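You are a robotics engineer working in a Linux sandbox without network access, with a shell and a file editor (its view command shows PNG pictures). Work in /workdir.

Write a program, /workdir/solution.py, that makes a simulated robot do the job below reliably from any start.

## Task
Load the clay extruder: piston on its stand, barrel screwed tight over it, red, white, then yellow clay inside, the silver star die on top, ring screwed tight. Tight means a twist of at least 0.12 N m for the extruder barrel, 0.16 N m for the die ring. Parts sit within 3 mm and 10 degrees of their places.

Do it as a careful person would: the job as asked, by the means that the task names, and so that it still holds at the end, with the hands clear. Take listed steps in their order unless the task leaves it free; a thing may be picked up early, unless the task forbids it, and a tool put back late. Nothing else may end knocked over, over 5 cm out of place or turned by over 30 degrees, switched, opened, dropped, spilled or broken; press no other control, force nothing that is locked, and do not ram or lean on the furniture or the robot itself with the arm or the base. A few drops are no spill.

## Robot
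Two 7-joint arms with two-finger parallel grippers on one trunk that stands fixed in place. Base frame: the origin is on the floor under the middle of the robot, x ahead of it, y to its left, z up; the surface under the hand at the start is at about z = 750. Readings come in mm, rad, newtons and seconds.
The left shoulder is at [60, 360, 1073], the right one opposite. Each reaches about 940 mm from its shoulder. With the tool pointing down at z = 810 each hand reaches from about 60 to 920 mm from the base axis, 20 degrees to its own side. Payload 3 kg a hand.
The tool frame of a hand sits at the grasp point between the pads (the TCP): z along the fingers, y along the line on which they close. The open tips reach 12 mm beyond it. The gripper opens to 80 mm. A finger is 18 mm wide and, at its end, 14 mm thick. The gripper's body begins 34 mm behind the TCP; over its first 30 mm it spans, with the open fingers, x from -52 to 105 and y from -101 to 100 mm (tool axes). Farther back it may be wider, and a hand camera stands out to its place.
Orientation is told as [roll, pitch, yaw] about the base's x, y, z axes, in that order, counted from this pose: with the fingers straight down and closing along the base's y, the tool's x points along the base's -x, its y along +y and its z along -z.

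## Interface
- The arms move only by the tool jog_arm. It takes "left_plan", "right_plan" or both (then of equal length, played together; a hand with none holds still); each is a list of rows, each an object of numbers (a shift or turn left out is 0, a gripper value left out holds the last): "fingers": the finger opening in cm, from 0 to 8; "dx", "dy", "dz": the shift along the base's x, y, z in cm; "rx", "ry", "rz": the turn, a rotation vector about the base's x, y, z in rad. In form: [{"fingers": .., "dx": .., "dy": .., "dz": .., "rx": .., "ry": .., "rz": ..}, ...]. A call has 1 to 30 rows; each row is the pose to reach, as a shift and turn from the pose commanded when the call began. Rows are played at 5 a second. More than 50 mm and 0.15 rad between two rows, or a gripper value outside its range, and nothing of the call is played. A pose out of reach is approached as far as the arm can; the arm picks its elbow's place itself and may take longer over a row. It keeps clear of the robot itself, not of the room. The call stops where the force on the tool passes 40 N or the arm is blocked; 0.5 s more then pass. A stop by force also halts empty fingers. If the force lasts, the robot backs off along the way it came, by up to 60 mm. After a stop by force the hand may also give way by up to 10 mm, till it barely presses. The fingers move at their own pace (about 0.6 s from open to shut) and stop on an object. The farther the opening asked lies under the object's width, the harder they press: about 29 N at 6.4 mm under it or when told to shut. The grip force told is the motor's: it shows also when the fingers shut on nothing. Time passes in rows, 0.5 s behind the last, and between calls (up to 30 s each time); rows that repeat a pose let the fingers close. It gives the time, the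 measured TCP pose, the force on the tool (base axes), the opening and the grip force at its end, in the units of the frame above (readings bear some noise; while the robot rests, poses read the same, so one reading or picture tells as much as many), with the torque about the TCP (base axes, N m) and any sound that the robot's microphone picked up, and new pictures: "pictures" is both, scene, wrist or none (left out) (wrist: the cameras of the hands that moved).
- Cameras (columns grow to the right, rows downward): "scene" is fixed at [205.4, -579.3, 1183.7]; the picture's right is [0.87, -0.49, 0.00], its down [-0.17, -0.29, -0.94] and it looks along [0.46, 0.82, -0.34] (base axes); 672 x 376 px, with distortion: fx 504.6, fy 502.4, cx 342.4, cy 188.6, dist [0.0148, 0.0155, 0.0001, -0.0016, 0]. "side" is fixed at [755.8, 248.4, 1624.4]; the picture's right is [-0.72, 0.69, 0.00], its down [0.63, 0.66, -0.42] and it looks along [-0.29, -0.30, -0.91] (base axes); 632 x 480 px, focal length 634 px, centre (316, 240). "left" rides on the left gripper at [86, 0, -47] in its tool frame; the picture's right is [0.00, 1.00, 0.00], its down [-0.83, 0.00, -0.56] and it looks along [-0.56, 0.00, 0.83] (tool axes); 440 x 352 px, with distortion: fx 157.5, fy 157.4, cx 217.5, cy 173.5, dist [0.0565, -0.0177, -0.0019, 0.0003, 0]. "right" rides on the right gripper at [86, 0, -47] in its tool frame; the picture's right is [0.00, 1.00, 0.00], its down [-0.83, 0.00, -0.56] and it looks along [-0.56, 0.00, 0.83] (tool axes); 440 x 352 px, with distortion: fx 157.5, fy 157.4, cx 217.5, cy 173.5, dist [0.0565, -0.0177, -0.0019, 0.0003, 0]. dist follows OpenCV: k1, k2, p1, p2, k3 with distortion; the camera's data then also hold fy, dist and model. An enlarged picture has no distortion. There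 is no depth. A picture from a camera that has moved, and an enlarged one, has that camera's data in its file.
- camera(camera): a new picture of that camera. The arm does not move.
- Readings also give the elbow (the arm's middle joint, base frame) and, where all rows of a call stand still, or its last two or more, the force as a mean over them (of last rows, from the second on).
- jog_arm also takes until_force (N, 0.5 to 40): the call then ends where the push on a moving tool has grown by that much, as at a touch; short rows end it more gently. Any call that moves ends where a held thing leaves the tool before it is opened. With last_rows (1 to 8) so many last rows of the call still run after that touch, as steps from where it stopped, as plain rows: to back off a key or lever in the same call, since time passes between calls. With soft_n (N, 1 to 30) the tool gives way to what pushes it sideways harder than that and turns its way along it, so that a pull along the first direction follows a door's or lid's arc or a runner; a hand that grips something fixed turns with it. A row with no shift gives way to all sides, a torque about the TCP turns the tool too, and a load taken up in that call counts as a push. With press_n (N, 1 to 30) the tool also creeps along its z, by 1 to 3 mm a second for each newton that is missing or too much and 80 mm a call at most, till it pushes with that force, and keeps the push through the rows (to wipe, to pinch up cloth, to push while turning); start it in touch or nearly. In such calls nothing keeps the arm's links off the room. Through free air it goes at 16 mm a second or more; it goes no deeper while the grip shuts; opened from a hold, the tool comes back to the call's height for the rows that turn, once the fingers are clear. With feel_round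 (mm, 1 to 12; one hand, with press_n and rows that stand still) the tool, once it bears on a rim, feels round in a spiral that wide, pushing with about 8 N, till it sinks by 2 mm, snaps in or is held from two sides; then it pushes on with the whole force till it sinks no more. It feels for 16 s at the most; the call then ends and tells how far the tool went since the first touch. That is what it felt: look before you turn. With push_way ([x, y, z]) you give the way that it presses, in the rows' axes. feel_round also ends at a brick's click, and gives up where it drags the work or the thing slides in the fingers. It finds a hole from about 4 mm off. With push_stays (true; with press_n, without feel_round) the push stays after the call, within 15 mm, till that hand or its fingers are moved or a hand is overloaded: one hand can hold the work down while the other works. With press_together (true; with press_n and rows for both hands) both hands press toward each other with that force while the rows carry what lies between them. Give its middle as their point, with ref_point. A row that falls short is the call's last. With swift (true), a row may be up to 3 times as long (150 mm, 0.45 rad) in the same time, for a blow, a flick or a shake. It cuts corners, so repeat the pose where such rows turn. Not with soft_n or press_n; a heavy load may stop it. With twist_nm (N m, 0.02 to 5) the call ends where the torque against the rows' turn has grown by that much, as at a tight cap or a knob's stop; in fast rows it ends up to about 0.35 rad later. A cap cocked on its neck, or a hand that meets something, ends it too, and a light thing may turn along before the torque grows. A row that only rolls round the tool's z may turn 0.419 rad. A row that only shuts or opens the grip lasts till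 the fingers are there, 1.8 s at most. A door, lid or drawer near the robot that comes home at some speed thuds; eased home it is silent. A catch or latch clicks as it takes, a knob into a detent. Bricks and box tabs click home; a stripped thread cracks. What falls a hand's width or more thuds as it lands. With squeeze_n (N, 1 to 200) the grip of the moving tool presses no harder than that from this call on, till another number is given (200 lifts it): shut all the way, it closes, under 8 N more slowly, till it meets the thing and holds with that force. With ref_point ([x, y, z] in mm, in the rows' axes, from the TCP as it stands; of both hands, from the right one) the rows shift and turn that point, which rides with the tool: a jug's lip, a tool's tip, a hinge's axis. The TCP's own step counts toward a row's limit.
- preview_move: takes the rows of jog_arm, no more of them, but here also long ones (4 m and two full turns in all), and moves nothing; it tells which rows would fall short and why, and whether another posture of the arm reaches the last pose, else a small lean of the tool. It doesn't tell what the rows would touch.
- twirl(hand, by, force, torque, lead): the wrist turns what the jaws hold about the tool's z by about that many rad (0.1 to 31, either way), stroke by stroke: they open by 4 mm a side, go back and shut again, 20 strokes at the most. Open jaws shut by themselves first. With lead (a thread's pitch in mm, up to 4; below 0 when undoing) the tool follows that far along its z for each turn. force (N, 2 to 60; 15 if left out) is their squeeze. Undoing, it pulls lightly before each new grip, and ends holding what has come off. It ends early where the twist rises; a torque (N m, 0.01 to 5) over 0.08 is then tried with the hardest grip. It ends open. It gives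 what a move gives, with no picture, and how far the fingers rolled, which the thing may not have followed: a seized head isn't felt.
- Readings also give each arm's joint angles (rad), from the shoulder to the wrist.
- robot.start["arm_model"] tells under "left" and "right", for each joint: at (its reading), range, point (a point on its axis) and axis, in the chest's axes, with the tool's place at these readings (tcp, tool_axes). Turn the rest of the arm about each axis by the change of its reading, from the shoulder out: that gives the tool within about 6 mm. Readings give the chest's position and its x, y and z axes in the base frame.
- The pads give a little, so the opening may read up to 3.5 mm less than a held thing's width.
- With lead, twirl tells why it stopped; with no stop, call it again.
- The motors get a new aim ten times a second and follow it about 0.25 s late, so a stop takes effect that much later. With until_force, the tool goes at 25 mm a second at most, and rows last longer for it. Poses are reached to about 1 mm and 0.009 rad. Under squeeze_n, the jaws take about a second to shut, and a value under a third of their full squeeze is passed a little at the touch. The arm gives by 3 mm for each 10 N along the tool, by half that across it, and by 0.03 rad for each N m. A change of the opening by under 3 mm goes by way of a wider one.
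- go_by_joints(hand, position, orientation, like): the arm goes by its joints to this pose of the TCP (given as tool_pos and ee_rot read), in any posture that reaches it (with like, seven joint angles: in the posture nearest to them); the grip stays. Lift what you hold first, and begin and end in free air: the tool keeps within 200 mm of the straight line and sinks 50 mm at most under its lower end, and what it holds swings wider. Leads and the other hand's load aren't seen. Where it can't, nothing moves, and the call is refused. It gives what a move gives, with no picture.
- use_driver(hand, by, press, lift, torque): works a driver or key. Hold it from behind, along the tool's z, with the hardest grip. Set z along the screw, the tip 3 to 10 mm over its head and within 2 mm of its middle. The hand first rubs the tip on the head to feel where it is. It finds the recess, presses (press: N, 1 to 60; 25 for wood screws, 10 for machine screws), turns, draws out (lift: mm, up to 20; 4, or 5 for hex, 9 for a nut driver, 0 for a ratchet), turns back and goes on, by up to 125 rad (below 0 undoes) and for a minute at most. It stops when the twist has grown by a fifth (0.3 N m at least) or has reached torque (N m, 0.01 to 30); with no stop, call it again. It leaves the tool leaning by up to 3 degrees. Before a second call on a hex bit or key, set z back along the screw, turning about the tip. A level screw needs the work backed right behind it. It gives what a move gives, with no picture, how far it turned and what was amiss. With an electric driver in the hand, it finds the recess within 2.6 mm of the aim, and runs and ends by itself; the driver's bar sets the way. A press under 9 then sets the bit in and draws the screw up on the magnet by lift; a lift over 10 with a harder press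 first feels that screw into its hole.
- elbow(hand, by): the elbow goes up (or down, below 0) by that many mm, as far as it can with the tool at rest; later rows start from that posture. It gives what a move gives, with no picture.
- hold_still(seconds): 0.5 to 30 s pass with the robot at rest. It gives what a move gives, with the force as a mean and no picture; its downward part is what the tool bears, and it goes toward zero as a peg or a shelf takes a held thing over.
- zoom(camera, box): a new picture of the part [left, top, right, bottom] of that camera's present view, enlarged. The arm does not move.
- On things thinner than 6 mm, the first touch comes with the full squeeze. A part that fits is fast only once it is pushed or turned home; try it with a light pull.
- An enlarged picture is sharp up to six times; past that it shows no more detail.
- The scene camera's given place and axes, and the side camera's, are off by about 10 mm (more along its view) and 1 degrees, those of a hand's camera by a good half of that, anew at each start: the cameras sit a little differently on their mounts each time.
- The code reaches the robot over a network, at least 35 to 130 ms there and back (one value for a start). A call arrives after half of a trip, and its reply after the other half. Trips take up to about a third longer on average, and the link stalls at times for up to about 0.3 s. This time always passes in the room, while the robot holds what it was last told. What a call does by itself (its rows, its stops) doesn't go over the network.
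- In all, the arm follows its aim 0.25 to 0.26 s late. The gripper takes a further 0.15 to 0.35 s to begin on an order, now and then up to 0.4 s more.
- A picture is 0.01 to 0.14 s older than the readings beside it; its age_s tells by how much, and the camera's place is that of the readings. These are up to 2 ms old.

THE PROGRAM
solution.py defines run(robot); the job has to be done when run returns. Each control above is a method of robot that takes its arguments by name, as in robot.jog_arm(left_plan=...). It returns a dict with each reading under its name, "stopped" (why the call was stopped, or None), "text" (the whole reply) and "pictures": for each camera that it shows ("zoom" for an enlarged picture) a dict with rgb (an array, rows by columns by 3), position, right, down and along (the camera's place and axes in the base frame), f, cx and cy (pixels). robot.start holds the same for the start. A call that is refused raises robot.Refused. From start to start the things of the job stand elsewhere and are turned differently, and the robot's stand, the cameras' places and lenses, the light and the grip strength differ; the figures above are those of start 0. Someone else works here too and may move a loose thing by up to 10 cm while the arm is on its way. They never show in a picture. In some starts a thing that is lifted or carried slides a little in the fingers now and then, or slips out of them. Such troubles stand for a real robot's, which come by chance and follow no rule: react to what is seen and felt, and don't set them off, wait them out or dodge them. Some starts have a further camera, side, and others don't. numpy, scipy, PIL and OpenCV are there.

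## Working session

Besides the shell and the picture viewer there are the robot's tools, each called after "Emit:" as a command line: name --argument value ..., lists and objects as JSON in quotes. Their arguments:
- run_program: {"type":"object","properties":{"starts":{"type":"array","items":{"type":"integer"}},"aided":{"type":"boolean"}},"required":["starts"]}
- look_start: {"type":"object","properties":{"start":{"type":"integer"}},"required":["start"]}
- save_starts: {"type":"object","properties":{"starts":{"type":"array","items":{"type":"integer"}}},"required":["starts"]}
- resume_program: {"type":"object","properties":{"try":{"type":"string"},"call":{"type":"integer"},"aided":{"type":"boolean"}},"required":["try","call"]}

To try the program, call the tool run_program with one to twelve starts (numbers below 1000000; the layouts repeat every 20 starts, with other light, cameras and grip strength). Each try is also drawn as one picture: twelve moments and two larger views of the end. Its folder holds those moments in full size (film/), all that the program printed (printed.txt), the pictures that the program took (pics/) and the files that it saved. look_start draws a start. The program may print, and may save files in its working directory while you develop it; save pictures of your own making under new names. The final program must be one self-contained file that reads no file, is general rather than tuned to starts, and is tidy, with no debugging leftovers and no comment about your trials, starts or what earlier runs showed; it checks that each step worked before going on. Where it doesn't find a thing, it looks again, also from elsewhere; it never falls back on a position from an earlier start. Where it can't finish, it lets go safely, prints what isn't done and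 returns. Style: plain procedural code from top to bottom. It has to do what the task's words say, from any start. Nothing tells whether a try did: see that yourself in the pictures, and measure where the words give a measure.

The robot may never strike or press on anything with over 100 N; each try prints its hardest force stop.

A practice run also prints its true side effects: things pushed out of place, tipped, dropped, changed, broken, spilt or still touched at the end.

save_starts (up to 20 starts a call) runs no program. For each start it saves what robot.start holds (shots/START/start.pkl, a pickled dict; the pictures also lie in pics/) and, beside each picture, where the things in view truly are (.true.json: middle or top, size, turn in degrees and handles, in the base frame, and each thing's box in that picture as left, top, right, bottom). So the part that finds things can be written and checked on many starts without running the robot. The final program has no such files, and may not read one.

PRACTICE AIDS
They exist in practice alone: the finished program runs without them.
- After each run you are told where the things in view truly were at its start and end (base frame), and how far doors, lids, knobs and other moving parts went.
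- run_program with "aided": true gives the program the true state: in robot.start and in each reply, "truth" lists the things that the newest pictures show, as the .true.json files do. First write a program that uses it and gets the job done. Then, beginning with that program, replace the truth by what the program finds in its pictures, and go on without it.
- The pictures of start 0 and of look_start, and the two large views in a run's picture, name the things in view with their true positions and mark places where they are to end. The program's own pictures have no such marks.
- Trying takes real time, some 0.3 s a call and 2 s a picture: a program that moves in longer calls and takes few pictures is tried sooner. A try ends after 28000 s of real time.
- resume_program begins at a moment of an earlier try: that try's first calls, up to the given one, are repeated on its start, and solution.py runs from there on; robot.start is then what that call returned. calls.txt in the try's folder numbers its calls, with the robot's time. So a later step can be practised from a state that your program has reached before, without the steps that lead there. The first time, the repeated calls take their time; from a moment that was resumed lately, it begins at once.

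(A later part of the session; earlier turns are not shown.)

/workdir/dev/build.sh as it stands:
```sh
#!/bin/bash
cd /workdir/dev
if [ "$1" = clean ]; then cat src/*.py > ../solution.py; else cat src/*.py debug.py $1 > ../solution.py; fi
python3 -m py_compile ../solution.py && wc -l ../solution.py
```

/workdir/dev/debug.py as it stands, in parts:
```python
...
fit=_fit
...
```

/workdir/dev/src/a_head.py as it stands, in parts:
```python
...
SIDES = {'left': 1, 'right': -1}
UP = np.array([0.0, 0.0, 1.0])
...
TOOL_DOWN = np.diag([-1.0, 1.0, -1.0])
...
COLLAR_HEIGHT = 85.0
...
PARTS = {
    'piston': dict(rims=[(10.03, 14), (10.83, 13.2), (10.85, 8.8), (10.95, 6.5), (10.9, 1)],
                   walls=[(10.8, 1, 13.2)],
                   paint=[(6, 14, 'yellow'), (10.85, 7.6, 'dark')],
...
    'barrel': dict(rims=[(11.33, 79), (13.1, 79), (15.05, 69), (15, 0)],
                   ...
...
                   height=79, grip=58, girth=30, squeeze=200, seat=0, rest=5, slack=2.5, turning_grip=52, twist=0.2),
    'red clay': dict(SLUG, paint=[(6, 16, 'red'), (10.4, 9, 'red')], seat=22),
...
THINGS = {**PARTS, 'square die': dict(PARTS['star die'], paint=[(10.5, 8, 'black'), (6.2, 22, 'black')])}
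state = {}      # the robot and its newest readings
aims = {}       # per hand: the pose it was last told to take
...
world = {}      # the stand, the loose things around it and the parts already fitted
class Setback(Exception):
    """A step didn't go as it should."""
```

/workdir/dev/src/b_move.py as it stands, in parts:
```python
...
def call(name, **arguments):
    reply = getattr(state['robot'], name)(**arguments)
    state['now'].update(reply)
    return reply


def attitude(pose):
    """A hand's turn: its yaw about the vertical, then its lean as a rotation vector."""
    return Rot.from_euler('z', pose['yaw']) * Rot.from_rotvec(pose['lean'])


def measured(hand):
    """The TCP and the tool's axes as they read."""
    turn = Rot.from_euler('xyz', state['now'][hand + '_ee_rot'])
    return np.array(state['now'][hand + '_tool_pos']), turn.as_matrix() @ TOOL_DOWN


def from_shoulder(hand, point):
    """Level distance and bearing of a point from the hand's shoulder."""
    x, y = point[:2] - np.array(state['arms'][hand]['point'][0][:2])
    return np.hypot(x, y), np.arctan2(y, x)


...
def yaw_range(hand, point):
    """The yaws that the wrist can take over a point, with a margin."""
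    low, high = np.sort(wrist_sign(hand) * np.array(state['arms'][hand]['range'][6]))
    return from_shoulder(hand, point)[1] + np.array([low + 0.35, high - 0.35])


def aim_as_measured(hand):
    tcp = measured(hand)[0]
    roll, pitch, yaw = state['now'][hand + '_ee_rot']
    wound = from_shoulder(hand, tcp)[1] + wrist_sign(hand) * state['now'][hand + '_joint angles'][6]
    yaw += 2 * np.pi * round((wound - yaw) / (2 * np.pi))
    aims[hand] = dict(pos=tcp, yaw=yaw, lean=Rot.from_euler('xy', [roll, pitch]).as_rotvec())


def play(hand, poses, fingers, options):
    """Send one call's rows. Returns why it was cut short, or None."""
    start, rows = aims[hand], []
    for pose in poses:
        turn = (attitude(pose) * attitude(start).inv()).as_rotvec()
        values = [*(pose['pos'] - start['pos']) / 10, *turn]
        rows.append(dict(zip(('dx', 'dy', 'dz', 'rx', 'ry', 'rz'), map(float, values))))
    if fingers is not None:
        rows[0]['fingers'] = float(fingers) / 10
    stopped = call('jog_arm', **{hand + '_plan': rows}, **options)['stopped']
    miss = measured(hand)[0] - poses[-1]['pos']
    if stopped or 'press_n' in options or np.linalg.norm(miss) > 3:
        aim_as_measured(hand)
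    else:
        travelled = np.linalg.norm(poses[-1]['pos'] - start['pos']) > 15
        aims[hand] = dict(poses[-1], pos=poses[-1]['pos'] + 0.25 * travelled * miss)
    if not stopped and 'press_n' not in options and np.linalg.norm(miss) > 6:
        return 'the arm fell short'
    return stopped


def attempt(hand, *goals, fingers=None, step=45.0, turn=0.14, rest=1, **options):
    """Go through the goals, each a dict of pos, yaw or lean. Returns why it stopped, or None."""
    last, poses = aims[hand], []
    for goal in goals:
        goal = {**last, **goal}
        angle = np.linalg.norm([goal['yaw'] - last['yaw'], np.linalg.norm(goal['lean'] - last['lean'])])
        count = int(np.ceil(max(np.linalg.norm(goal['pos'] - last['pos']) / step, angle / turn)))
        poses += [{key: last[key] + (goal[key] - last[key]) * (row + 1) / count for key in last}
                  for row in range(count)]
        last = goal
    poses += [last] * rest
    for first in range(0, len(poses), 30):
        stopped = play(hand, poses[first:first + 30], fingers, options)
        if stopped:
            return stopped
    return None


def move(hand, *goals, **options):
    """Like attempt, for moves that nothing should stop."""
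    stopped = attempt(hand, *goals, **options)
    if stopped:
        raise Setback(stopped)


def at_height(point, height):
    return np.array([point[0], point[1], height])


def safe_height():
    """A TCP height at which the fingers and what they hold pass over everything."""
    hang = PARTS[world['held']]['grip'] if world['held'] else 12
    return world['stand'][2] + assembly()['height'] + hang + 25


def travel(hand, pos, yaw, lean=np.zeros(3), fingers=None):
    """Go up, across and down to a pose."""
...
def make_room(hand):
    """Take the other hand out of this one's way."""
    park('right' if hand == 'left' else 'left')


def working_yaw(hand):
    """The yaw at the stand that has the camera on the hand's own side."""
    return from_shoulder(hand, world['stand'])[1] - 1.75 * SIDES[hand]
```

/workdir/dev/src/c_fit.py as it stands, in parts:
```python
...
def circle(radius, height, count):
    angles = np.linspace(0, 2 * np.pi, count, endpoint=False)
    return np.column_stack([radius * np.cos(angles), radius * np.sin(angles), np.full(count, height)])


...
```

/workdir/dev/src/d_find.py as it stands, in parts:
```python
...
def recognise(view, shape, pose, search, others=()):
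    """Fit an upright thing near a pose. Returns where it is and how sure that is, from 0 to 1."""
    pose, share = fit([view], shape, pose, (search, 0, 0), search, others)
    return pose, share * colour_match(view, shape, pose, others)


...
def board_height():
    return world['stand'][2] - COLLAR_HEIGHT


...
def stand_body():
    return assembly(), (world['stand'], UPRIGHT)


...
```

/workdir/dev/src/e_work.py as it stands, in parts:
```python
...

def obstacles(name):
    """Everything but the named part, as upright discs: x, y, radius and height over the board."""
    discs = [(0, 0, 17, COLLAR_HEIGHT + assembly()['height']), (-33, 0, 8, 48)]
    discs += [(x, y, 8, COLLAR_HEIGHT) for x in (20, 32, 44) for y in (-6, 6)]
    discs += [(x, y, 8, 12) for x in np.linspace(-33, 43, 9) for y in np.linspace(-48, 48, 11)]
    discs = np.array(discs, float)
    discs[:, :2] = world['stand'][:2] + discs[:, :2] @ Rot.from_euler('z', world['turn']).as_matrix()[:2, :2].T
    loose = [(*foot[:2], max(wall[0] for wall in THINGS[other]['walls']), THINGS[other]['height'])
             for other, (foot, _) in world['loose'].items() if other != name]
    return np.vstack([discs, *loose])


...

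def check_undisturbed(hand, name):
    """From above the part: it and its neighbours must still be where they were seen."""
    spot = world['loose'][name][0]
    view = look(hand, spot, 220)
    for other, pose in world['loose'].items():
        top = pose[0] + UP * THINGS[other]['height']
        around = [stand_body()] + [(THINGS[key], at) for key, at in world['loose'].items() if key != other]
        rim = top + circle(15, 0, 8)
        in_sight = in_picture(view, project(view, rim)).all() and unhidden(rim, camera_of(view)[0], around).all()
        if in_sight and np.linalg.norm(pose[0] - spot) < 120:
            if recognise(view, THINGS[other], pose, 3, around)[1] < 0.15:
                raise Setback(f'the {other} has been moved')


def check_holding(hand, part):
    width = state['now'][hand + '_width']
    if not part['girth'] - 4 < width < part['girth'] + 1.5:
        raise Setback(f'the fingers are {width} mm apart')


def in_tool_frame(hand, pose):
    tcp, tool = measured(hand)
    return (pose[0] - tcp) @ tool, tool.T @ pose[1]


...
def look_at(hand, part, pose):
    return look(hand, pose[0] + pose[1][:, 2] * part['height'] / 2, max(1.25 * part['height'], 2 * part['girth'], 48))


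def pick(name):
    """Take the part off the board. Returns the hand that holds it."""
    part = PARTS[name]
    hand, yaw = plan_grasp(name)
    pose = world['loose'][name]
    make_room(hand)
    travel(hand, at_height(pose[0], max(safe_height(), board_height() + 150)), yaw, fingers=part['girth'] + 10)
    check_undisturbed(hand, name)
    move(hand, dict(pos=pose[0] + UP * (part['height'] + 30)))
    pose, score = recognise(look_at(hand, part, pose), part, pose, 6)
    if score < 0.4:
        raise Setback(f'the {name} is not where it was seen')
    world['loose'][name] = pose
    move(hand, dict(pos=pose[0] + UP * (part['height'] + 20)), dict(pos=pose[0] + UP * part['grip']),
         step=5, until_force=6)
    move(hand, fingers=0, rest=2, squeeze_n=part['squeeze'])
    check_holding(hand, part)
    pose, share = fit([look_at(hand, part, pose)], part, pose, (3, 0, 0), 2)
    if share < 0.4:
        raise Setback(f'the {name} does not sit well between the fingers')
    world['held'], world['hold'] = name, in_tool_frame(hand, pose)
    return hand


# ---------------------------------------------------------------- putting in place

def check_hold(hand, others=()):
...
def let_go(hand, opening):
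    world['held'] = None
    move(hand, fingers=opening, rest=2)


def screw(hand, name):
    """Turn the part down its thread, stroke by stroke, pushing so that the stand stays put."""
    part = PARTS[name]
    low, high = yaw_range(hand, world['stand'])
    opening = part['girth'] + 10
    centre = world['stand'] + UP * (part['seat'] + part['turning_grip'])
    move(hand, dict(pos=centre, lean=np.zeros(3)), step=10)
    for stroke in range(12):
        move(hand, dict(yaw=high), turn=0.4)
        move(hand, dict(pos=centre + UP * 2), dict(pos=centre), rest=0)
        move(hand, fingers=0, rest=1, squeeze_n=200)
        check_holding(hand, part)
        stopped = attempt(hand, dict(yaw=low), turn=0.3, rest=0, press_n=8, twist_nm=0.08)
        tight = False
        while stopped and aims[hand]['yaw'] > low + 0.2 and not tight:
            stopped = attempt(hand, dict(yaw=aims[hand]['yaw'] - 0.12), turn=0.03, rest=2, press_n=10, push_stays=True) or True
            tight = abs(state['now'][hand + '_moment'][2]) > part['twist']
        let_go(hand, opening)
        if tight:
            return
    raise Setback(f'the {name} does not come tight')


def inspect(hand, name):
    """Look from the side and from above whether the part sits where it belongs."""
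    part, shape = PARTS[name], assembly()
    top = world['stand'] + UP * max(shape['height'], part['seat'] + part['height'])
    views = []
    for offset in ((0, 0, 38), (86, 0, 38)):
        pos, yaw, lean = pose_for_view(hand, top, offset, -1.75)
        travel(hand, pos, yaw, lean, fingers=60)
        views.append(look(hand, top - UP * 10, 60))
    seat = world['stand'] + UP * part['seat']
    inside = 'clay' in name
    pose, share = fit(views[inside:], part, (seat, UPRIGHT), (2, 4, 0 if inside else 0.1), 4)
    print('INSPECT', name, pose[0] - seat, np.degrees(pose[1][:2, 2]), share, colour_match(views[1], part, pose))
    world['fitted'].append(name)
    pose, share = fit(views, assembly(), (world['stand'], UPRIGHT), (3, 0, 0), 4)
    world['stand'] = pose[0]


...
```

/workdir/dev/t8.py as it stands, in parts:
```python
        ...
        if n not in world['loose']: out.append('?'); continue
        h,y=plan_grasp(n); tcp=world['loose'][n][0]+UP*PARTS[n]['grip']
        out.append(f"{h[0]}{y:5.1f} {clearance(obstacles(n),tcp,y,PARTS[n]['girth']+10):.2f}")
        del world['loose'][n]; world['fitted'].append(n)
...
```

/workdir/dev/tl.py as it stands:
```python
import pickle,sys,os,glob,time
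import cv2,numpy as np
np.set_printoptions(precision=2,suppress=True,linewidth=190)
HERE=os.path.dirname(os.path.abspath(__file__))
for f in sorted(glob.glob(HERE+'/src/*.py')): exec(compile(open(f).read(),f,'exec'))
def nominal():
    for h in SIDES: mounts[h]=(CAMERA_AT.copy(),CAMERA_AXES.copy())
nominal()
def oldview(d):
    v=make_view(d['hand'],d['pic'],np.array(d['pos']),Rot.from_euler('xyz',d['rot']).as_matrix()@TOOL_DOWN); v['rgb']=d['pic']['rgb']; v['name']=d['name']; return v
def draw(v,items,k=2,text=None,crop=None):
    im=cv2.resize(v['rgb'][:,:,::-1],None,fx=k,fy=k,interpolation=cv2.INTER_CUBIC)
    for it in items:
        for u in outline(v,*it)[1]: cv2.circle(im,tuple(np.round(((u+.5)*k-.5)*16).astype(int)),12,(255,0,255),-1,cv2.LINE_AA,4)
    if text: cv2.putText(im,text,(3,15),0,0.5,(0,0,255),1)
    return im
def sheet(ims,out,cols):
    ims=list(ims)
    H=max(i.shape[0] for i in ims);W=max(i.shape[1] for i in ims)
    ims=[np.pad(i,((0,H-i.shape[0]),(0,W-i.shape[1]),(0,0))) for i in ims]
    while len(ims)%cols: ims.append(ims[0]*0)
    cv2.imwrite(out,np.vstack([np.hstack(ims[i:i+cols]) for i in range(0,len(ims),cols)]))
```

```bash
cd /workdir/dev; python3 - <<'E'
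def sub(p,a,b,cnt=1):
    s=open(p).read(); assert a in s,(p,a); open(p,'w').write(s.replace(a,b) if cnt==0 else s.replace(a,b,cnt))
def between(p,a,b,new):
    s=open(p).read(); i=s.index(a); j=s.index(b,i) if b else len(s); open(p,'w').write(s[:i]+new+s[j:])
open('ed.py','w').write('''def sub(p,a,b,cnt=1):
    p='/workdir/dev/src/'+p; s=open(p).read(); assert a in s,(p,a); open(p,'w').write(s.replace(a,b) if cnt==0 else s.replace(a,b,cnt))
def between(p,a,b,new):
    p='/workdir/dev/src/'+p; s=open(p).read(); i=s.index(a); j=s.index(b,i) if b else len(s); open(p,'w').write(s[:i]+new+s[j:])
''')
between('src/b_move.py','def play(','def move(','''def play(hand, poses, fingers, options):
    """Send one call's rows. Returns why it was cut short, or None."""
    start, rows = aims[hand], []
    for pose in poses:
        turn = (attitude(pose) * attitude(start).inv()).as_rotvec()
        values = [*(pose['pos'] - start['pos']) / 10, *turn]
        rows.append(dict(zip(('dx', 'dy', 'dz', 'rx', 'ry', 'rz'), map(float, values))))
    if fingers is not None:
        rows[0]['fingers'] = float(fingers) / 10
    stopped = call('jog_arm', **{hand + '_plan': rows}, **options)['stopped']
    miss = measured(hand)[0] - poses[-1]['pos']
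    travelled = np.linalg.norm(poses[-1]['pos'] - start['pos']) > 12
    if stopped or 'press_n' in options or travelled and np.linalg.norm(miss) > 3:
        aim_as_measured(hand)
        if not stopped:
            # A pressing hand is aimed below where it stands.
            aims[hand]['pos'] += 0.5 * options.get('press_n', 0) * measured(hand)[1][:, 2]
    else:
        # Each arrival is a little off by chance, so the readings correct the aim only in part.
        aims[hand] = dict(poses[-1], pos=poses[-1]['pos'] + 0.3 * travelled * miss)
    if not stopped and travelled and np.linalg.norm(miss) > 8:
        return 'the arm fell short'
    return stopped


def attempt(hand, *goals, fingers=None, step=45.0, roll=0.4, rest=1, **options):
    """Go through the goals, each a dict of pos, yaw or lean. Returns why it stopped, or None."""
    last, poses = aims[hand], []
    for number, goal in enumerate(goals, 1):
        only_rolls = set(goal) == {'yaw'} and np.linalg.norm(last['lean']) < 0.02
        goal = {**last, **goal}
        length = np.linalg.norm(goal['pos'] - last['pos'])
        angle = abs(goal['yaw'] - last['yaw']) + np.linalg.norm(goal['lean'] - last['lean'])
        count = int(np.ceil(max(length / step, angle / (roll if only_rolls else 0.14), 1)))
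        shares = np.arange(1.0, count + 1) / count
        if number == len(goals) and not options and (length > 8 * count or angle > 0.08 * count):
            shares = np.append(shares[:-1], 1 - np.array([0.35, 0.1, 0]) / count)
        poses += [{key: last[key] + (goal[key] - last[key]) * share for key in last} for share in shares]
        last = goal
    poses += [last] * rest
    for first in range(0, len(poses), 30):
        stopped = play(hand, poses[first:first + 30], fingers, options)
        if stopped:
            return stopped
    return None


''')
between('src/e_work.py','def obstacles(','def check_undisturbed(','''def block(xs, ys, zs):
    """Points about 8 mm apart that fill a box."""
    steps = [np.linspace(low, high, int((high - low) / 8) + 2) for low, high in (xs, ys, zs)]
    return np.stack(np.meshgrid(*steps), -1).reshape(-1, 3)


def skin(shape, pose):
    """Points on a shape's walls."""
    rings = [circle(radius, height, 16) for radius, low, high in shape['walls']
             for height in np.linspace(low, high, int((high - low) / 10) + 2)]
    return pose[0] + np.vstack(rings) @ pose[1].T


def obstacles(name):
    """Points on the stand (plate, column, crank, extruder) and on all loose things but the named one."""
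    frame = [block((-40, 50), (-55, 55), (8, 11)), block((-12, 50), (-12, 12), (11, COLLAR_HEIGHT)),
             block((-39, -27), (-6, 6), (11, 46))]
    frame = Rot.from_euler('z', world['turn']).apply(np.vstack(frame)) + at_height(world['stand'], board_height())
    loose = [skin(THINGS[other], pose) for other, pose in world['loose'].items() if other != name]
    return np.vstack([frame, skin(*stand_body()), *loose])


def hand_boxes(hand, opening):
    """The hand as boxes in its tool frame: x, y and z from and to, and the gap that is comfortable."""
    half, side = opening / 2, SIDES[hand]
    return np.array([
        (-9.5, 9.5, -half - 14, half + 14, -8, 12.5, 8),        # fingertips
        (-12, 12, -half - 27, half + 27, -34, -8, 8),           # fingers
        (-26, 26, -102, 102, -135, -34, 16),                    # body
        (-56, 0, -19, 19, -110, -40, 16),                       # box at the back
        (0, 114, -19, 19, -110, -44, 16),                       # camera
        (-45, 45, -20, 20, -200, -105, 16),                     # wrist
        (-37, 37, *sorted((-40 * side, 62 * side)), -200, -105, 16),
        (-30, 30, *sorted((0, 97 * side)), -200, -118, 16)])


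def clearance(hand, pose, opening, points):
    """The least gap between the hand and the points, as a share of what is comfortable."""
    boxes, tool = hand_boxes(hand, opening), attitude(pose).as_matrix() @ TOOL_DOWN
    local = ((points - pose['pos']) @ tool)[:, None]
    beyond = np.maximum(boxes[:, 0:6:2] - local, local - boxes[:, 1:6:2])
    gaps = np.linalg.norm(np.maximum(beyond, 0), axis=2) + np.minimum(beyond.max(2), 0)
    return min((gaps / boxes[:, 6]).min(), 1.0)


def plan_grasp(name):
    """The hand and its pose that take the part with the most room to spare and the least ado."""
    part, foot, choices = PARTS[name], world['loose'][name][0], []
    points = obstacles(name)
    points = points[np.linalg.norm((points - foot)[:, :2], axis=1) < 160]
    points = np.vstack([points, foot - 100 * UP])
    for hand in SIDES:
        stretch = max(from_shoulder(hand, point)[0] for point in (foot, world['stand']))
        effort = from_shoulder(hand, foot)[0] / 1000 + max(stretch - 775, 0) / 10
        for pitch in (0, -0.2, 0.2):
            for yaw in np.arange(*yaw_range(hand, foot), 0.1):
                pose = dict(pos=foot + UP * (part['grip'] + 5 * abs(pitch)), yaw=yaw, lean=np.array([0, pitch, 0]))
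                room = clearance(hand, pose, part['girth'] + 10, points)
                merit = room - effort - 0.03 * abs(yaw - working_yaw(hand)) - 2 * abs(pitch)
                choices.append((merit if room > 0.1 else -np.inf, hand, pose))
    merit, hand, pose = max(choices, key=lambda choice: choice[0])
    if merit == -np.inf:
        raise Setback(f'there is no room for the hand at the {name}')
    return hand, pose


''')
between('src/e_work.py','def pick(','# ---------------------------------------------------------------- putting','''def pick(name):
    """Take the part off the board. Returns the hand that holds it."""
    part, pose = PARTS[name], world['loose'][name]
    hand, grasp = plan_grasp(name)
    offset = grasp['pos'] - pose[0]
    make_room(hand)
    travel(hand, at_height(grasp['pos'], max(safe_height(), board_height() + 150)), grasp['yaw'], grasp['lean'],
           fingers=part['girth'] + 10)
    check_undisturbed(hand, name)
    move(hand, dict(pos=at_height(grasp['pos'], pose[0][2] + part['height'] + 28)))
    pose, score = recognise(look_at(hand, part, pose), part, pose, 6)
    if score < 0.4:
        raise Setback(f'the {name} is not where it was seen')
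    world['loose'][name] = pose
    move(hand, dict(pos=at_height(pose[0] + offset, pose[0][2] + part['height'] + 20)), dict(pos=pose[0] + offset),
         step=5, until_force=6)
    move(hand, fingers=0, rest=2, squeeze_n=part['squeeze'])
    check_holding(hand, part)
    pose, share = fit([look_at(hand, part, pose)], part, pose, (3, 0, 0), 2)
    if share < 0.4:
        raise Setback(f'the {name} does not sit well between the fingers')
    world['held'], world['hold'] = name, in_tool_frame(hand, pose)
    return hand


''')
between('src/e_work.py','    centre = world[\'stand\'] + UP * (part[\'seat\'] + part[\'turning_grip\'])','def inspect(','''    centre = world['stand'] + UP * (part['seat'] + part['turning_grip'])
    for stroke in range(8):
        move(hand, dict(pos=centre, lean=np.zeros(3)), dict(yaw=high), step=10)
        move(hand, fingers=0, squeeze_n=200)
        check_holding(hand, part)
        stopped = attempt(hand, dict(yaw=low), roll=0.3, rest=0, press_n=8, twist_nm=0.08)
        tight = False
        while stopped and aims[hand]['yaw'] > low + 0.2 and not tight:
            attempt(hand, dict(yaw=aims[hand]['yaw'] - 0.1), roll=0.034, rest=2, press_n=10)
            tight = abs(state['now'][hand + '_moment'][2]) > part['twist']
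        let_go(hand, opening)
        if tight:
            return
    raise Setback(f'the {name} does not come tight')


''')
sub('src/a_head.py','turning_grip=52','turning_grip=60')
sub('t8.py',"""h,y=plan_grasp(n); tcp=world['loose'][n][0]+UP*PARTS[n]['grip']
        out.append(f"{h[0]}{y:5.1f} {clearance(obstacles(n),tcp,y,PARTS[n]['girth']+10):.2f}")""","""h,g=plan_grasp(n)
        out.append(f"{h[0]}{g['yaw']:5.1f} {g['lean'][1]:4.1f} {clearance(h,g,PARTS[n]['girth']+10,obstacles(n)):.2f}")""")
E
time python3 t8.py; ./build.sh
```

```text
0 [[-8, 2]] 0.50 | [[-12, -6]] 0.49 | l -1.6  0.0 0.99 | l -2.3  0.0 1.00 | l -2.3  0.0 1.00 | r  2.3  0.0 1.00 | l -1.8  0.0 1.00 | r  2.3  0.0 1.00 | l -2.2  0.0 1.00
1 [[-12, 0]] 0.53 | [[-20, -8], [-32, 50]] 0.54 | r  1.0  0.0 0.98 | l -2.2  0.0 1.00 | r  2.2  0.0 1.00 | r  2.1  0.0 1.00 | r  1.9  0.0 1.00 | r  2.3  0.0 1.00 | l -2.3  0.0 1.00
2 [[-8, 8]] 0.51 | [[-6, -2], [-32, 56]] 0.55 | l -2.3  0.0 1.00 | l -2.2  0.0 1.00 | r  2.3  0.0 1.00 | r  2.5  0.0 0.89 | l -2.2  0.0 1.00 | r  2.0  0.0 1.00 | l -1.6  0.0 1.00
3 [[-14, 0]] 0.52 | [[-4, 8], [-50, 40]] 0.59 | l -2.8  0.0 0.99 | l -2.3  0.0 1.00 | r  1.8  0.0 1.00 | l -2.1  0.0 1.00 | r  2.0  0.0 1.00 | r  2.3  0.0 1.00 | l -2.0  0.0 1.00
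4 [[-12, 2]] 0.49 | [[6, 4]] 0.57 | r  2.3  0.0 1.00 | l -1.8  0.0 1.00 | l -0.8  0.0 0.74 | r  1.6  0.0 1.00 | r  2.8  0.0 0.36 | r  2.3  0.0 1.00 | l -2.3  0.0 1.00
5 [[-18, 20]] 0.54 | [[-2, -6]] 0.41 | l -3.3  0.0 0.95 | l -2.3  0.0 1.00 | l -2.2  0.0 1.00 | r  2.3  0.0 0.89 | r  2.5  0.0 1.00 | r  2.3  0.0 1.00 | l -2.3  0.0 1.00
6 [[-10, 16]] 0.45 | [[6, -2]] 0.59 | r  2.3  0.0 1.00 | r  2.2  0.0 1.00 | r  2.1  0.0 1.00 | r  2.1  0.0 1.00 | r  1.6  0.0 1.00 | r  2.0  0.0 1.00 | r  2.1  0.0 1.00
7 [[4, -10]] 0.59 | [[-6, -12]] 0.48 | l -2.3  0.0 1.00 | r  2.1  0.0 1.00 | r  2.3  0.0 1.00 | r  2.3  0.0 1.00 | r  0.5  0.0 0.81 | l -0.6  0.0 0.80 | l -2.2  0.0 1.00
8 [[-8, 8]] 0.42 | [[-12, -4], [-32, 62]] 0.46 | l -2.4  0.0 1.00 | l -2.3  0.0 1.00 | r  2.8  0.0 1.00 | r  0.4  0.0 1.00 | r  2.2  0.0 1.00 | r  2.2  0.0 1.00 | r  2.3  0.0 0.94
9 [[-8, 8]] 0.44 | [[6, -4]] 0.58 | r  2.3  0.0 1.00 | l -2.5  0.0 1.00 | l -2.2  0.0 1.00 | r  2.3  0.0 1.00 | l -2.2  0.0 1.00 | r  2.2  0.0 1.00 | l -2.3  0.0 1.00
10 [[-12, 0]] 0.50 | [[-4, -2]] 0.49 | l -2.6  0.0 0.66 | l -2.3  0.0 1.00 | r  2.8  0.0 1.00 | r  2.2  0.0 1.00 | l -1.6  0.0 1.00 | r  2.3  0.0 1.00 | l -2.2  0.0 1.00
11 [[0, -6]] 0.53 | [[-10, -4], [-10, 58]] 0.39 | l -2.1  0.0 0.87 | l -2.3  0.0 1.00 | r  2.2  0.0 1.00 | r  3.0  0.0 1.00 | r  1.9  0.0 1.00 | r  2.1  0.0 1.00 | l -2.3  0.0 1.00
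12 [[-8, -2]] 0.41 | [[-6, -12], [-10, 36]] 0.53 | l -2.3  0.0 1.00 | l -2.3  0.0 1.00 | l -1.8  0.0 1.00 | r  1.6  0.0 1.00 | r  3.8  0.0 1.00 | r  2.3  0.0 1.00 | r  2.0  0.0 1.00
13 [[-8, 0]] 0.60 | [[-8, 2]] 0.57 | r  2.2  0.0 1.00 | r  2.5  0.0 1.00 | r  2.1  0.0 1.00 | r  2.1  0.0 1.00 | r  2.2  0.0 1.00 | r  2.0  0.0 1.00 | r  1.8  0.0 1.00
14 [[-4, -2]] 0.53 | [[-2, -12]] 0.47 | l -2.2  0.0 1.00 | l -2.2  0.0 1.00 | r  2.1  0.0 1.00 | r  2.3  0.0 1.00 | l -2.2  0.0 1.00 | r  2.3  0.0 1.00 | r  2.8  0.0 1.00
15 [[-2, 4]] 0.55 | [[-10, 4], [-20, 76]] 0.57 | l -0.5 -0.2 0.78 | l -2.3  0.0 1.00 | l -2.2  0.0 1.00 | r  2.7  0.0 1.00 | l -2.2  0.0 1.00 | r  2.3  0.0 1.00 | l -2.3  0.0 1.00
16 [[-8, 12]] 0.42 | [[-4, -12]] 0.54 | l -1.2  0.0 0.25 | l -2.3  0.0 1.00 | l -0.5  0.0 0.98 | r  2.3  0.0 1.00 | r  1.9  0.0 1.00 | r  2.3  0.0 1.00 | l -2.3  0.0 1.00
17 [[-12, 8]] 0.52 | [[-2, -2], [-26, 44]] 0.58 | r  2.4  0.0 1.00 | l -2.2  0.0 1.00 | l -0.6  0.0 0.65 | l -2.3  0.0 1.00 | r  2.3  0.0 1.00 | r  2.3  0.0 1.00 | l -2.3  0.0 1.00
18 [[-12, 18]] 0.51 | [[-10, 0], [-36, 38]] 0.58 | r  1.9  0.0 1.00 | l -2.2  0.0 1.00 | l -0.4 -0.2 0.98 | r  1.8  0.0 1.00 | r  2.3  0.0 1.00 | r  2.3  0.0 1.00 | l -2.3  0.0 1.00
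19 [[-10, 12]] 0.46 | [[-8, -10], [-18, 48]] 0.53 | l -2.1  0.0 0.85 | l -2.2  0.0 1.00 | l -1.9  0.0 1.00 | l -2.0  0.0 1.00 | r  2.3  0.0 1.00 | l -1.0  0.0 1.00 | l -2.2  0.0 1.00
923 ../solution.py
real	0m41.093s
user	0m40.520s
sys	0m0.559s
```

Emit:
run_program --starts '[0]' --aided true

```text
start 0: the program ran to its end; ended at 360 s after 213 calls; force stops 0; side effects: none; picture: runs/016_start0/film.png
truly, at the start (base frame, mm): piston middle [739.0, 104.0, 766.0], turned 81.0 degrees; clay slug middle [601.0, 109.0, 767.0], turned -100.0 degrees; clay slug middle [594.0, -111.0, 767.0], turned -56.0 degrees; clay slug middle [664.0, 182.0, 767.0], turned -147.0 degrees; star die middle [698.0, -138.0, 770.0], turned -134.0 degrees; extruder barrel middle [597.0, 32.0, 798.0], turned -24.0 degrees; die ring middle [599.0, 188.0, 766.0], turned -43.0 degrees; square die middle [635.0, -148.0, 770.0], turned -90.0 degrees; notebook middle [615.0, 385.0, 756.0], turned 7.0 degrees; scale power key middle [781.0, -324.0, 772.0], slid to -0.0 (shut 0.0, open 2.0); extruder stand middle [705.0, 20.0, 809.0], turned -90.0 degrees; clay work board middle [670.0, 20.0, 754.0], turned -90.0 degrees; scale tare key middle [778.0, -418.0, 772.0], slid to -0.0 (shut 0.0, open 2.0)
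truly, at the end (base frame, mm): piston middle [701.0, 19.0, 859.0], turned 76.0 degrees; clay slug middle [701.0, 19.0, 874.0], turned -123.0 degrees; clay slug middle [701.0, 19.0, 890.0], turned -57.0 degrees; clay slug middle [701.0, 19.0, 906.0], turned -143.0 degrees; star die middle [701.0, 19.0, 928.0], turned -141.0 degrees; extruder barrel middle [701.0, 19.0, 884.0], turned -19.0 degrees; die ring middle [701.0, 19.0, 922.0], turned -67.0 degrees; notebook middle [615.0, 385.0, 756.0], turned 7.0 degrees; square die middle [635.0, -149.0, 770.0], turned -90.0 degrees; scale tare key middle [778.0, -418.0, 772.0], slid to -0.0 (shut 0.0, open 2.0); scale power key middle [781.0, -324.0, 772.0], slid to -0.0 (shut 0.0, open 2.0)
truly, parts that move: scale power key slides from 0 (shut) to 2 (open) mm: -0 at the start, -0 to -0 on the way, -0 at the end; scale tare key slides from 0 (shut) to 2 (open) mm: -0 at the start, -0 to -0 on the way, -0 at the end; top pedestal drawer slides from 0 (shut) to 455 (open) mm: 0 at the start, 0 to 0 on the way, 0 at the end; dial turns from 0 (shut) to 355 (open) degrees: 0 at the start, 0 to 0 on the way, 0 at the end
[212 355.6] The extruder is loaded.
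```

```bash
cd /workdir; ls; ls runs | tail -5; wc -l dev/src/*; cat dev/build.sh
```

```text
__pycache__
dev
pics
runs
shots
solution.py
start0
view
012_start0
013_start0
014_start0
015_start0
016_start0
   59 dev/src/a_head.py
  132 dev/src/b_move.py
  147 dev/src/c_fit.py
  217 dev/src/d_find.py
  311 dev/src/e_work.py
  866 total
#!/bin/bash
cd /workdir/dev
if [ "$1" = clean ]; then cat src/*.py > ../solution.py; else cat src/*.py debug.py $1 > ../solution.py; fi
python3 -m py_compile ../solution.py && wc -l ../solution.py
```

```bash
cd /workdir; cat dev/src/a_head.py dev/src/b_move.py
```

```text
"""Load the clay extruder: piston, barrel, red, white and yellow clay, star die, ring.

Lengths are in mm and angles in rad. Every part is a body of revolution, so its pose is
(foot, axes): the middle of its underside and a rotation whose third column is its axis.
"""
import cv2
import numpy as np
from scipy.optimize import linear_sum_assignment
from scipy.spatial.transform import Rotation as Rot

SIDES = {'left': 1, 'right': -1}
UP = np.array([0.0, 0.0, 1.0])
UPRIGHT = np.eye(3)
TOOL_DOWN = np.diag([-1.0, 1.0, -1.0])
CAMERA_AT = np.array([86.0, 0.0, -47.0])
CAMERA_AXES = np.array([[0, -0.8274, -0.5616], [1, 0, 0], [0, -0.5616, 0.8274]])
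TABLE_HEIGHT = 750.0
BOARD_THICKNESS = 9.0
COLLAR_HEIGHT = 85.0

# rims: (radius, height) of the circular edges; walls: (radius, from, to) of the cylinders;
# paint: (radius, height, colour) of circles on the surface; grip: height of the grasp point;
# girth: width between the pads; seat: height of the foot over the stand's collar when fitted.
STAND = dict(rims=[(16.5, 0), (16.5, -18.5), (11, 0), (11, 7)],
             walls=[(16.5, -18.5, 0), (11, 0, 7.2), (3, 8, 16)],
             paint=[(14, 0, 'teal'), (7, 8, 'grey')], height=16, grip=0)
SLUG = dict(rims=[(10.35, 15.2), (10.4, 0.7)], walls=[(10.42, 0.7, 15.2)],
            height=16, grip=19, girth=21, squeeze=15, rest=73.3, slack=2.5)
PARTS = {
    'piston': dict(rims=[(10.03, 14), (10.83, 13.2), (10.85, 8.8), (10.95, 6.5), (10.9, 1)],
                   walls=[(10.8, 1, 13.2)],
                   paint=[(6, 14, 'yellow'), (10.85, 7.6, 'dark')],
                   height=14, grip=14.5, girth=21.8, squeeze=200, seat=8, rest=8, slack=1.5),
    'barrel': dict(rims=[(11.33, 79), (13.1, 79), (15.05, 69), (15, 0)],
                   walls=[(15, 0, 69), (13.7, 69, 78.5)],
                   paint=[(12.3, 79, 'teal'), (9, 79, 'teal'), (15, 60, 'teal')],
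                   height=79, grip=58, girth=30, squeeze=200, seat=0, rest=5, slack=2.5, turning_grip=60, twist=0.2),
    'red clay': dict(SLUG, paint=[(6, 16, 'red'), (10.4, 9, 'red')], seat=22),
    'white clay': dict(SLUG, paint=[(1, 16, 'white'), (6, 16, 'white'), (10.4, 9, 'grey')], seat=38),
    'yellow clay': dict(SLUG, paint=[(6, 16, 'yellow'), (10.4, 9, 'yellow')], seat=54),
    'star die': dict(rims=[(7.03, 22), (7.48, 8), (13.2, 8), (13.1, 5.9), (11, 0)],
                     walls=[(7.48, 8, 21.6), (13.15, 5.9, 8), (11, 0, 5.9)],
                     paint=[(10.5, 8, 'grey'), (6.2, 22, 'grey')],
                     height=22, grip=22, girth=15, squeeze=200, seat=73, rest=73, slack=1.5),
    'ring': dict(rims=[(8.52, 14), (15.5, 14), (17.5, 11.3), (17.75, 0.3)],
                 walls=[(17.7, 0.3, 11.3), (15.5, 11.3, 14)],
                 paint=[(10.5, 14, 'teal'), (14.5, 14, 'teal')],
                 height=14, grip=14.5, girth=35.4, squeeze=200, seat=71, rest=76.3, slack=1.5, turning_grip=11, twist=0.24),
}
THINGS = {**PARTS, 'square die': dict(PARTS['star die'], paint=[(10.5, 8, 'black'), (6.2, 22, 'black')])}

state = {}      # the robot and its newest readings
aims = {}       # per hand: the pose it was last told to take
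mounts = {}     # per hand: place and axes of its camera in the tool frame
world = {}      # the stand, the loose things around it and the parts already fitted


class Setback(Exception):
    """A step didn't go as it should."""


# ---------------------------------------------------------------- moving

def call(name, **arguments):
    reply = getattr(state['robot'], name)(**arguments)
    state['now'].update(reply)
    return reply


def attitude(pose):
    """A hand's turn: its yaw about the vertical, then its lean as a rotation vector."""
    return Rot.from_euler('z', pose['yaw']) * Rot.from_rotvec(pose['lean'])


def measured(hand):
    """The TCP and the tool's axes as they read."""
    turn = Rot.from_euler('xyz', state['now'][hand + '_ee_rot'])
    return np.array(state['now'][hand + '_tool_pos']), turn.as_matrix() @ TOOL_DOWN


def from_shoulder(hand, point):
    """Level distance and bearing of a point from the hand's shoulder."""
    x, y = point[:2] - np.array(state['arms'][hand]['point'][0][:2])
    return np.hypot(x, y), np.arctan2(y, x)


def wrist_sign(hand):
    return np.sign(state['wrist_sign'][hand])


def yaw_range(hand, point):
    """The yaws that the wrist can take over a point, with a margin."""
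    low, high = np.sort(wrist_sign(hand) * np.array(state['arms'][hand]['range'][6]))
    return from_shoulder(hand, point)[1] + np.array([low + 0.35, high - 0.35])


def aim_as_measured(hand):
    tcp = measured(hand)[0]
    roll, pitch, yaw = state['now'][hand + '_ee_rot']
    wound = from_shoulder(hand, tcp)[1] + wrist_sign(hand) * state['now'][hand + '_joint angles'][6]
    yaw += 2 * np.pi * round((wound - yaw) / (2 * np.pi))
    aims[hand] = dict(pos=tcp, yaw=yaw, lean=Rot.from_euler('xy', [roll, pitch]).as_rotvec())


def play(hand, poses, fingers, options):
    """Send one call's rows. Returns why it was cut short, or None."""
    start, rows = aims[hand], []
    for pose in poses:
        turn = (attitude(pose) * attitude(start).inv()).as_rotvec()
        values = [*(pose['pos'] - start['pos']) / 10, *turn]
        rows.append(dict(zip(('dx', 'dy', 'dz', 'rx', 'ry', 'rz'), map(float, values))))
    if fingers is not None:
        rows[0]['fingers'] = float(fingers) / 10
    stopped = call('jog_arm', **{hand + '_plan': rows}, **options)['stopped']
    miss = measured(hand)[0] - poses[-1]['pos']
    travelled = np.linalg.norm(poses[-1]['pos'] - start['pos']) > 12
    if stopped or 'press_n' in options or travelled and np.linalg.norm(miss) > 3:
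        aim_as_measured(hand)
        if not stopped:
            # A pressing hand is aimed below where it stands.
            aims[hand]['pos'] += 0.5 * options.get('press_n', 0) * measured(hand)[1][:, 2]
    else:
        # Each arrival is a little off by chance, so the readings correct the aim only in part.
        aims[hand] = dict(poses[-1], pos=poses[-1]['pos'] + 0.3 * travelled * miss)
    if not stopped and travelled and np.linalg.norm(miss) > 8:
        return 'the arm fell short'
    return stopped


def attempt(hand, *goals, fingers=None, step=45.0, roll=0.4, rest=1, **options):
    """Go through the goals, each a dict of pos, yaw or lean. Returns why it stopped, or None."""
    last, poses = aims[hand], []
    for number, goal in enumerate(goals, 1):
        only_rolls = set(goal) == {'yaw'} and np.linalg.norm(last['lean']) < 0.02
        goal = {**last, **goal}
        length = np.linalg.norm(goal['pos'] - last['pos'])
        angle = abs(goal['yaw'] - last['yaw']) + np.linalg.norm(goal['lean'] - last['lean'])
        count = int(np.ceil(max(length / step, angle / (roll if only_rolls else 0.14), 1)))
        shares = np.arange(1.0, count + 1) / count
        if number == len(goals) and not options and (length > 8 * count or angle > 0.08 * count):
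            shares = np.append(shares[:-1], 1 - np.array([0.35, 0.1, 0]) / count)
        poses += [{key: last[key] + (goal[key] - last[key]) * share for key in last} for share in shares]
        last = goal
    poses += [last] * rest
    for first in range(0, len(poses), 30):
        stopped = play(hand, poses[first:first + 30], fingers, options)
        if stopped:
            return stopped
    return None


def move(hand, *goals, **options):
    """Like attempt, for moves that nothing should stop."""
    stopped = attempt(hand, *goals, **options)
    if stopped:
        raise Setback(stopped)


def at_height(point, height):
    return np.array([point[0], point[1], height])


def safe_height():
    """A TCP height at which the fingers and what they hold pass over everything."""
    hang = PARTS[world['held']]['grip'] if world['held'] else 12
    return world['stand'][2] + assembly()['height'] + hang + 25


def travel(hand, pos, yaw, lean=np.zeros(3), fingers=None):
    """Go up, across and down to a pose."""
    here = aims[hand]['pos']
    height = max(safe_height(), min(here[2], pos[2]))
    goals = [dict(pos=at_height(here, height))] if here[2] < height else []
    goals += [dict(pos=at_height(pos, max(height, pos[2])), yaw=yaw, lean=lean), dict(pos=pos)]
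    move(hand, *goals, fingers=fingers)


def park(hand):
    spot = np.array([480.0, 380.0 * SIDES[hand], TABLE_HEIGHT + 300])
    if np.linalg.norm(aims[hand]['pos'] - spot) > 10:
        travel(hand, spot, 0.0)


def make_room(hand):
    """Take the other hand out of this one's way."""
    park('right' if hand == 'left' else 'left')


def working_yaw(hand):
    """The yaw at the stand that has the camera on the hand's own side."""
    return from_shoulder(hand, world['stand'])[1] - 1.75 * SIDES[hand]
```

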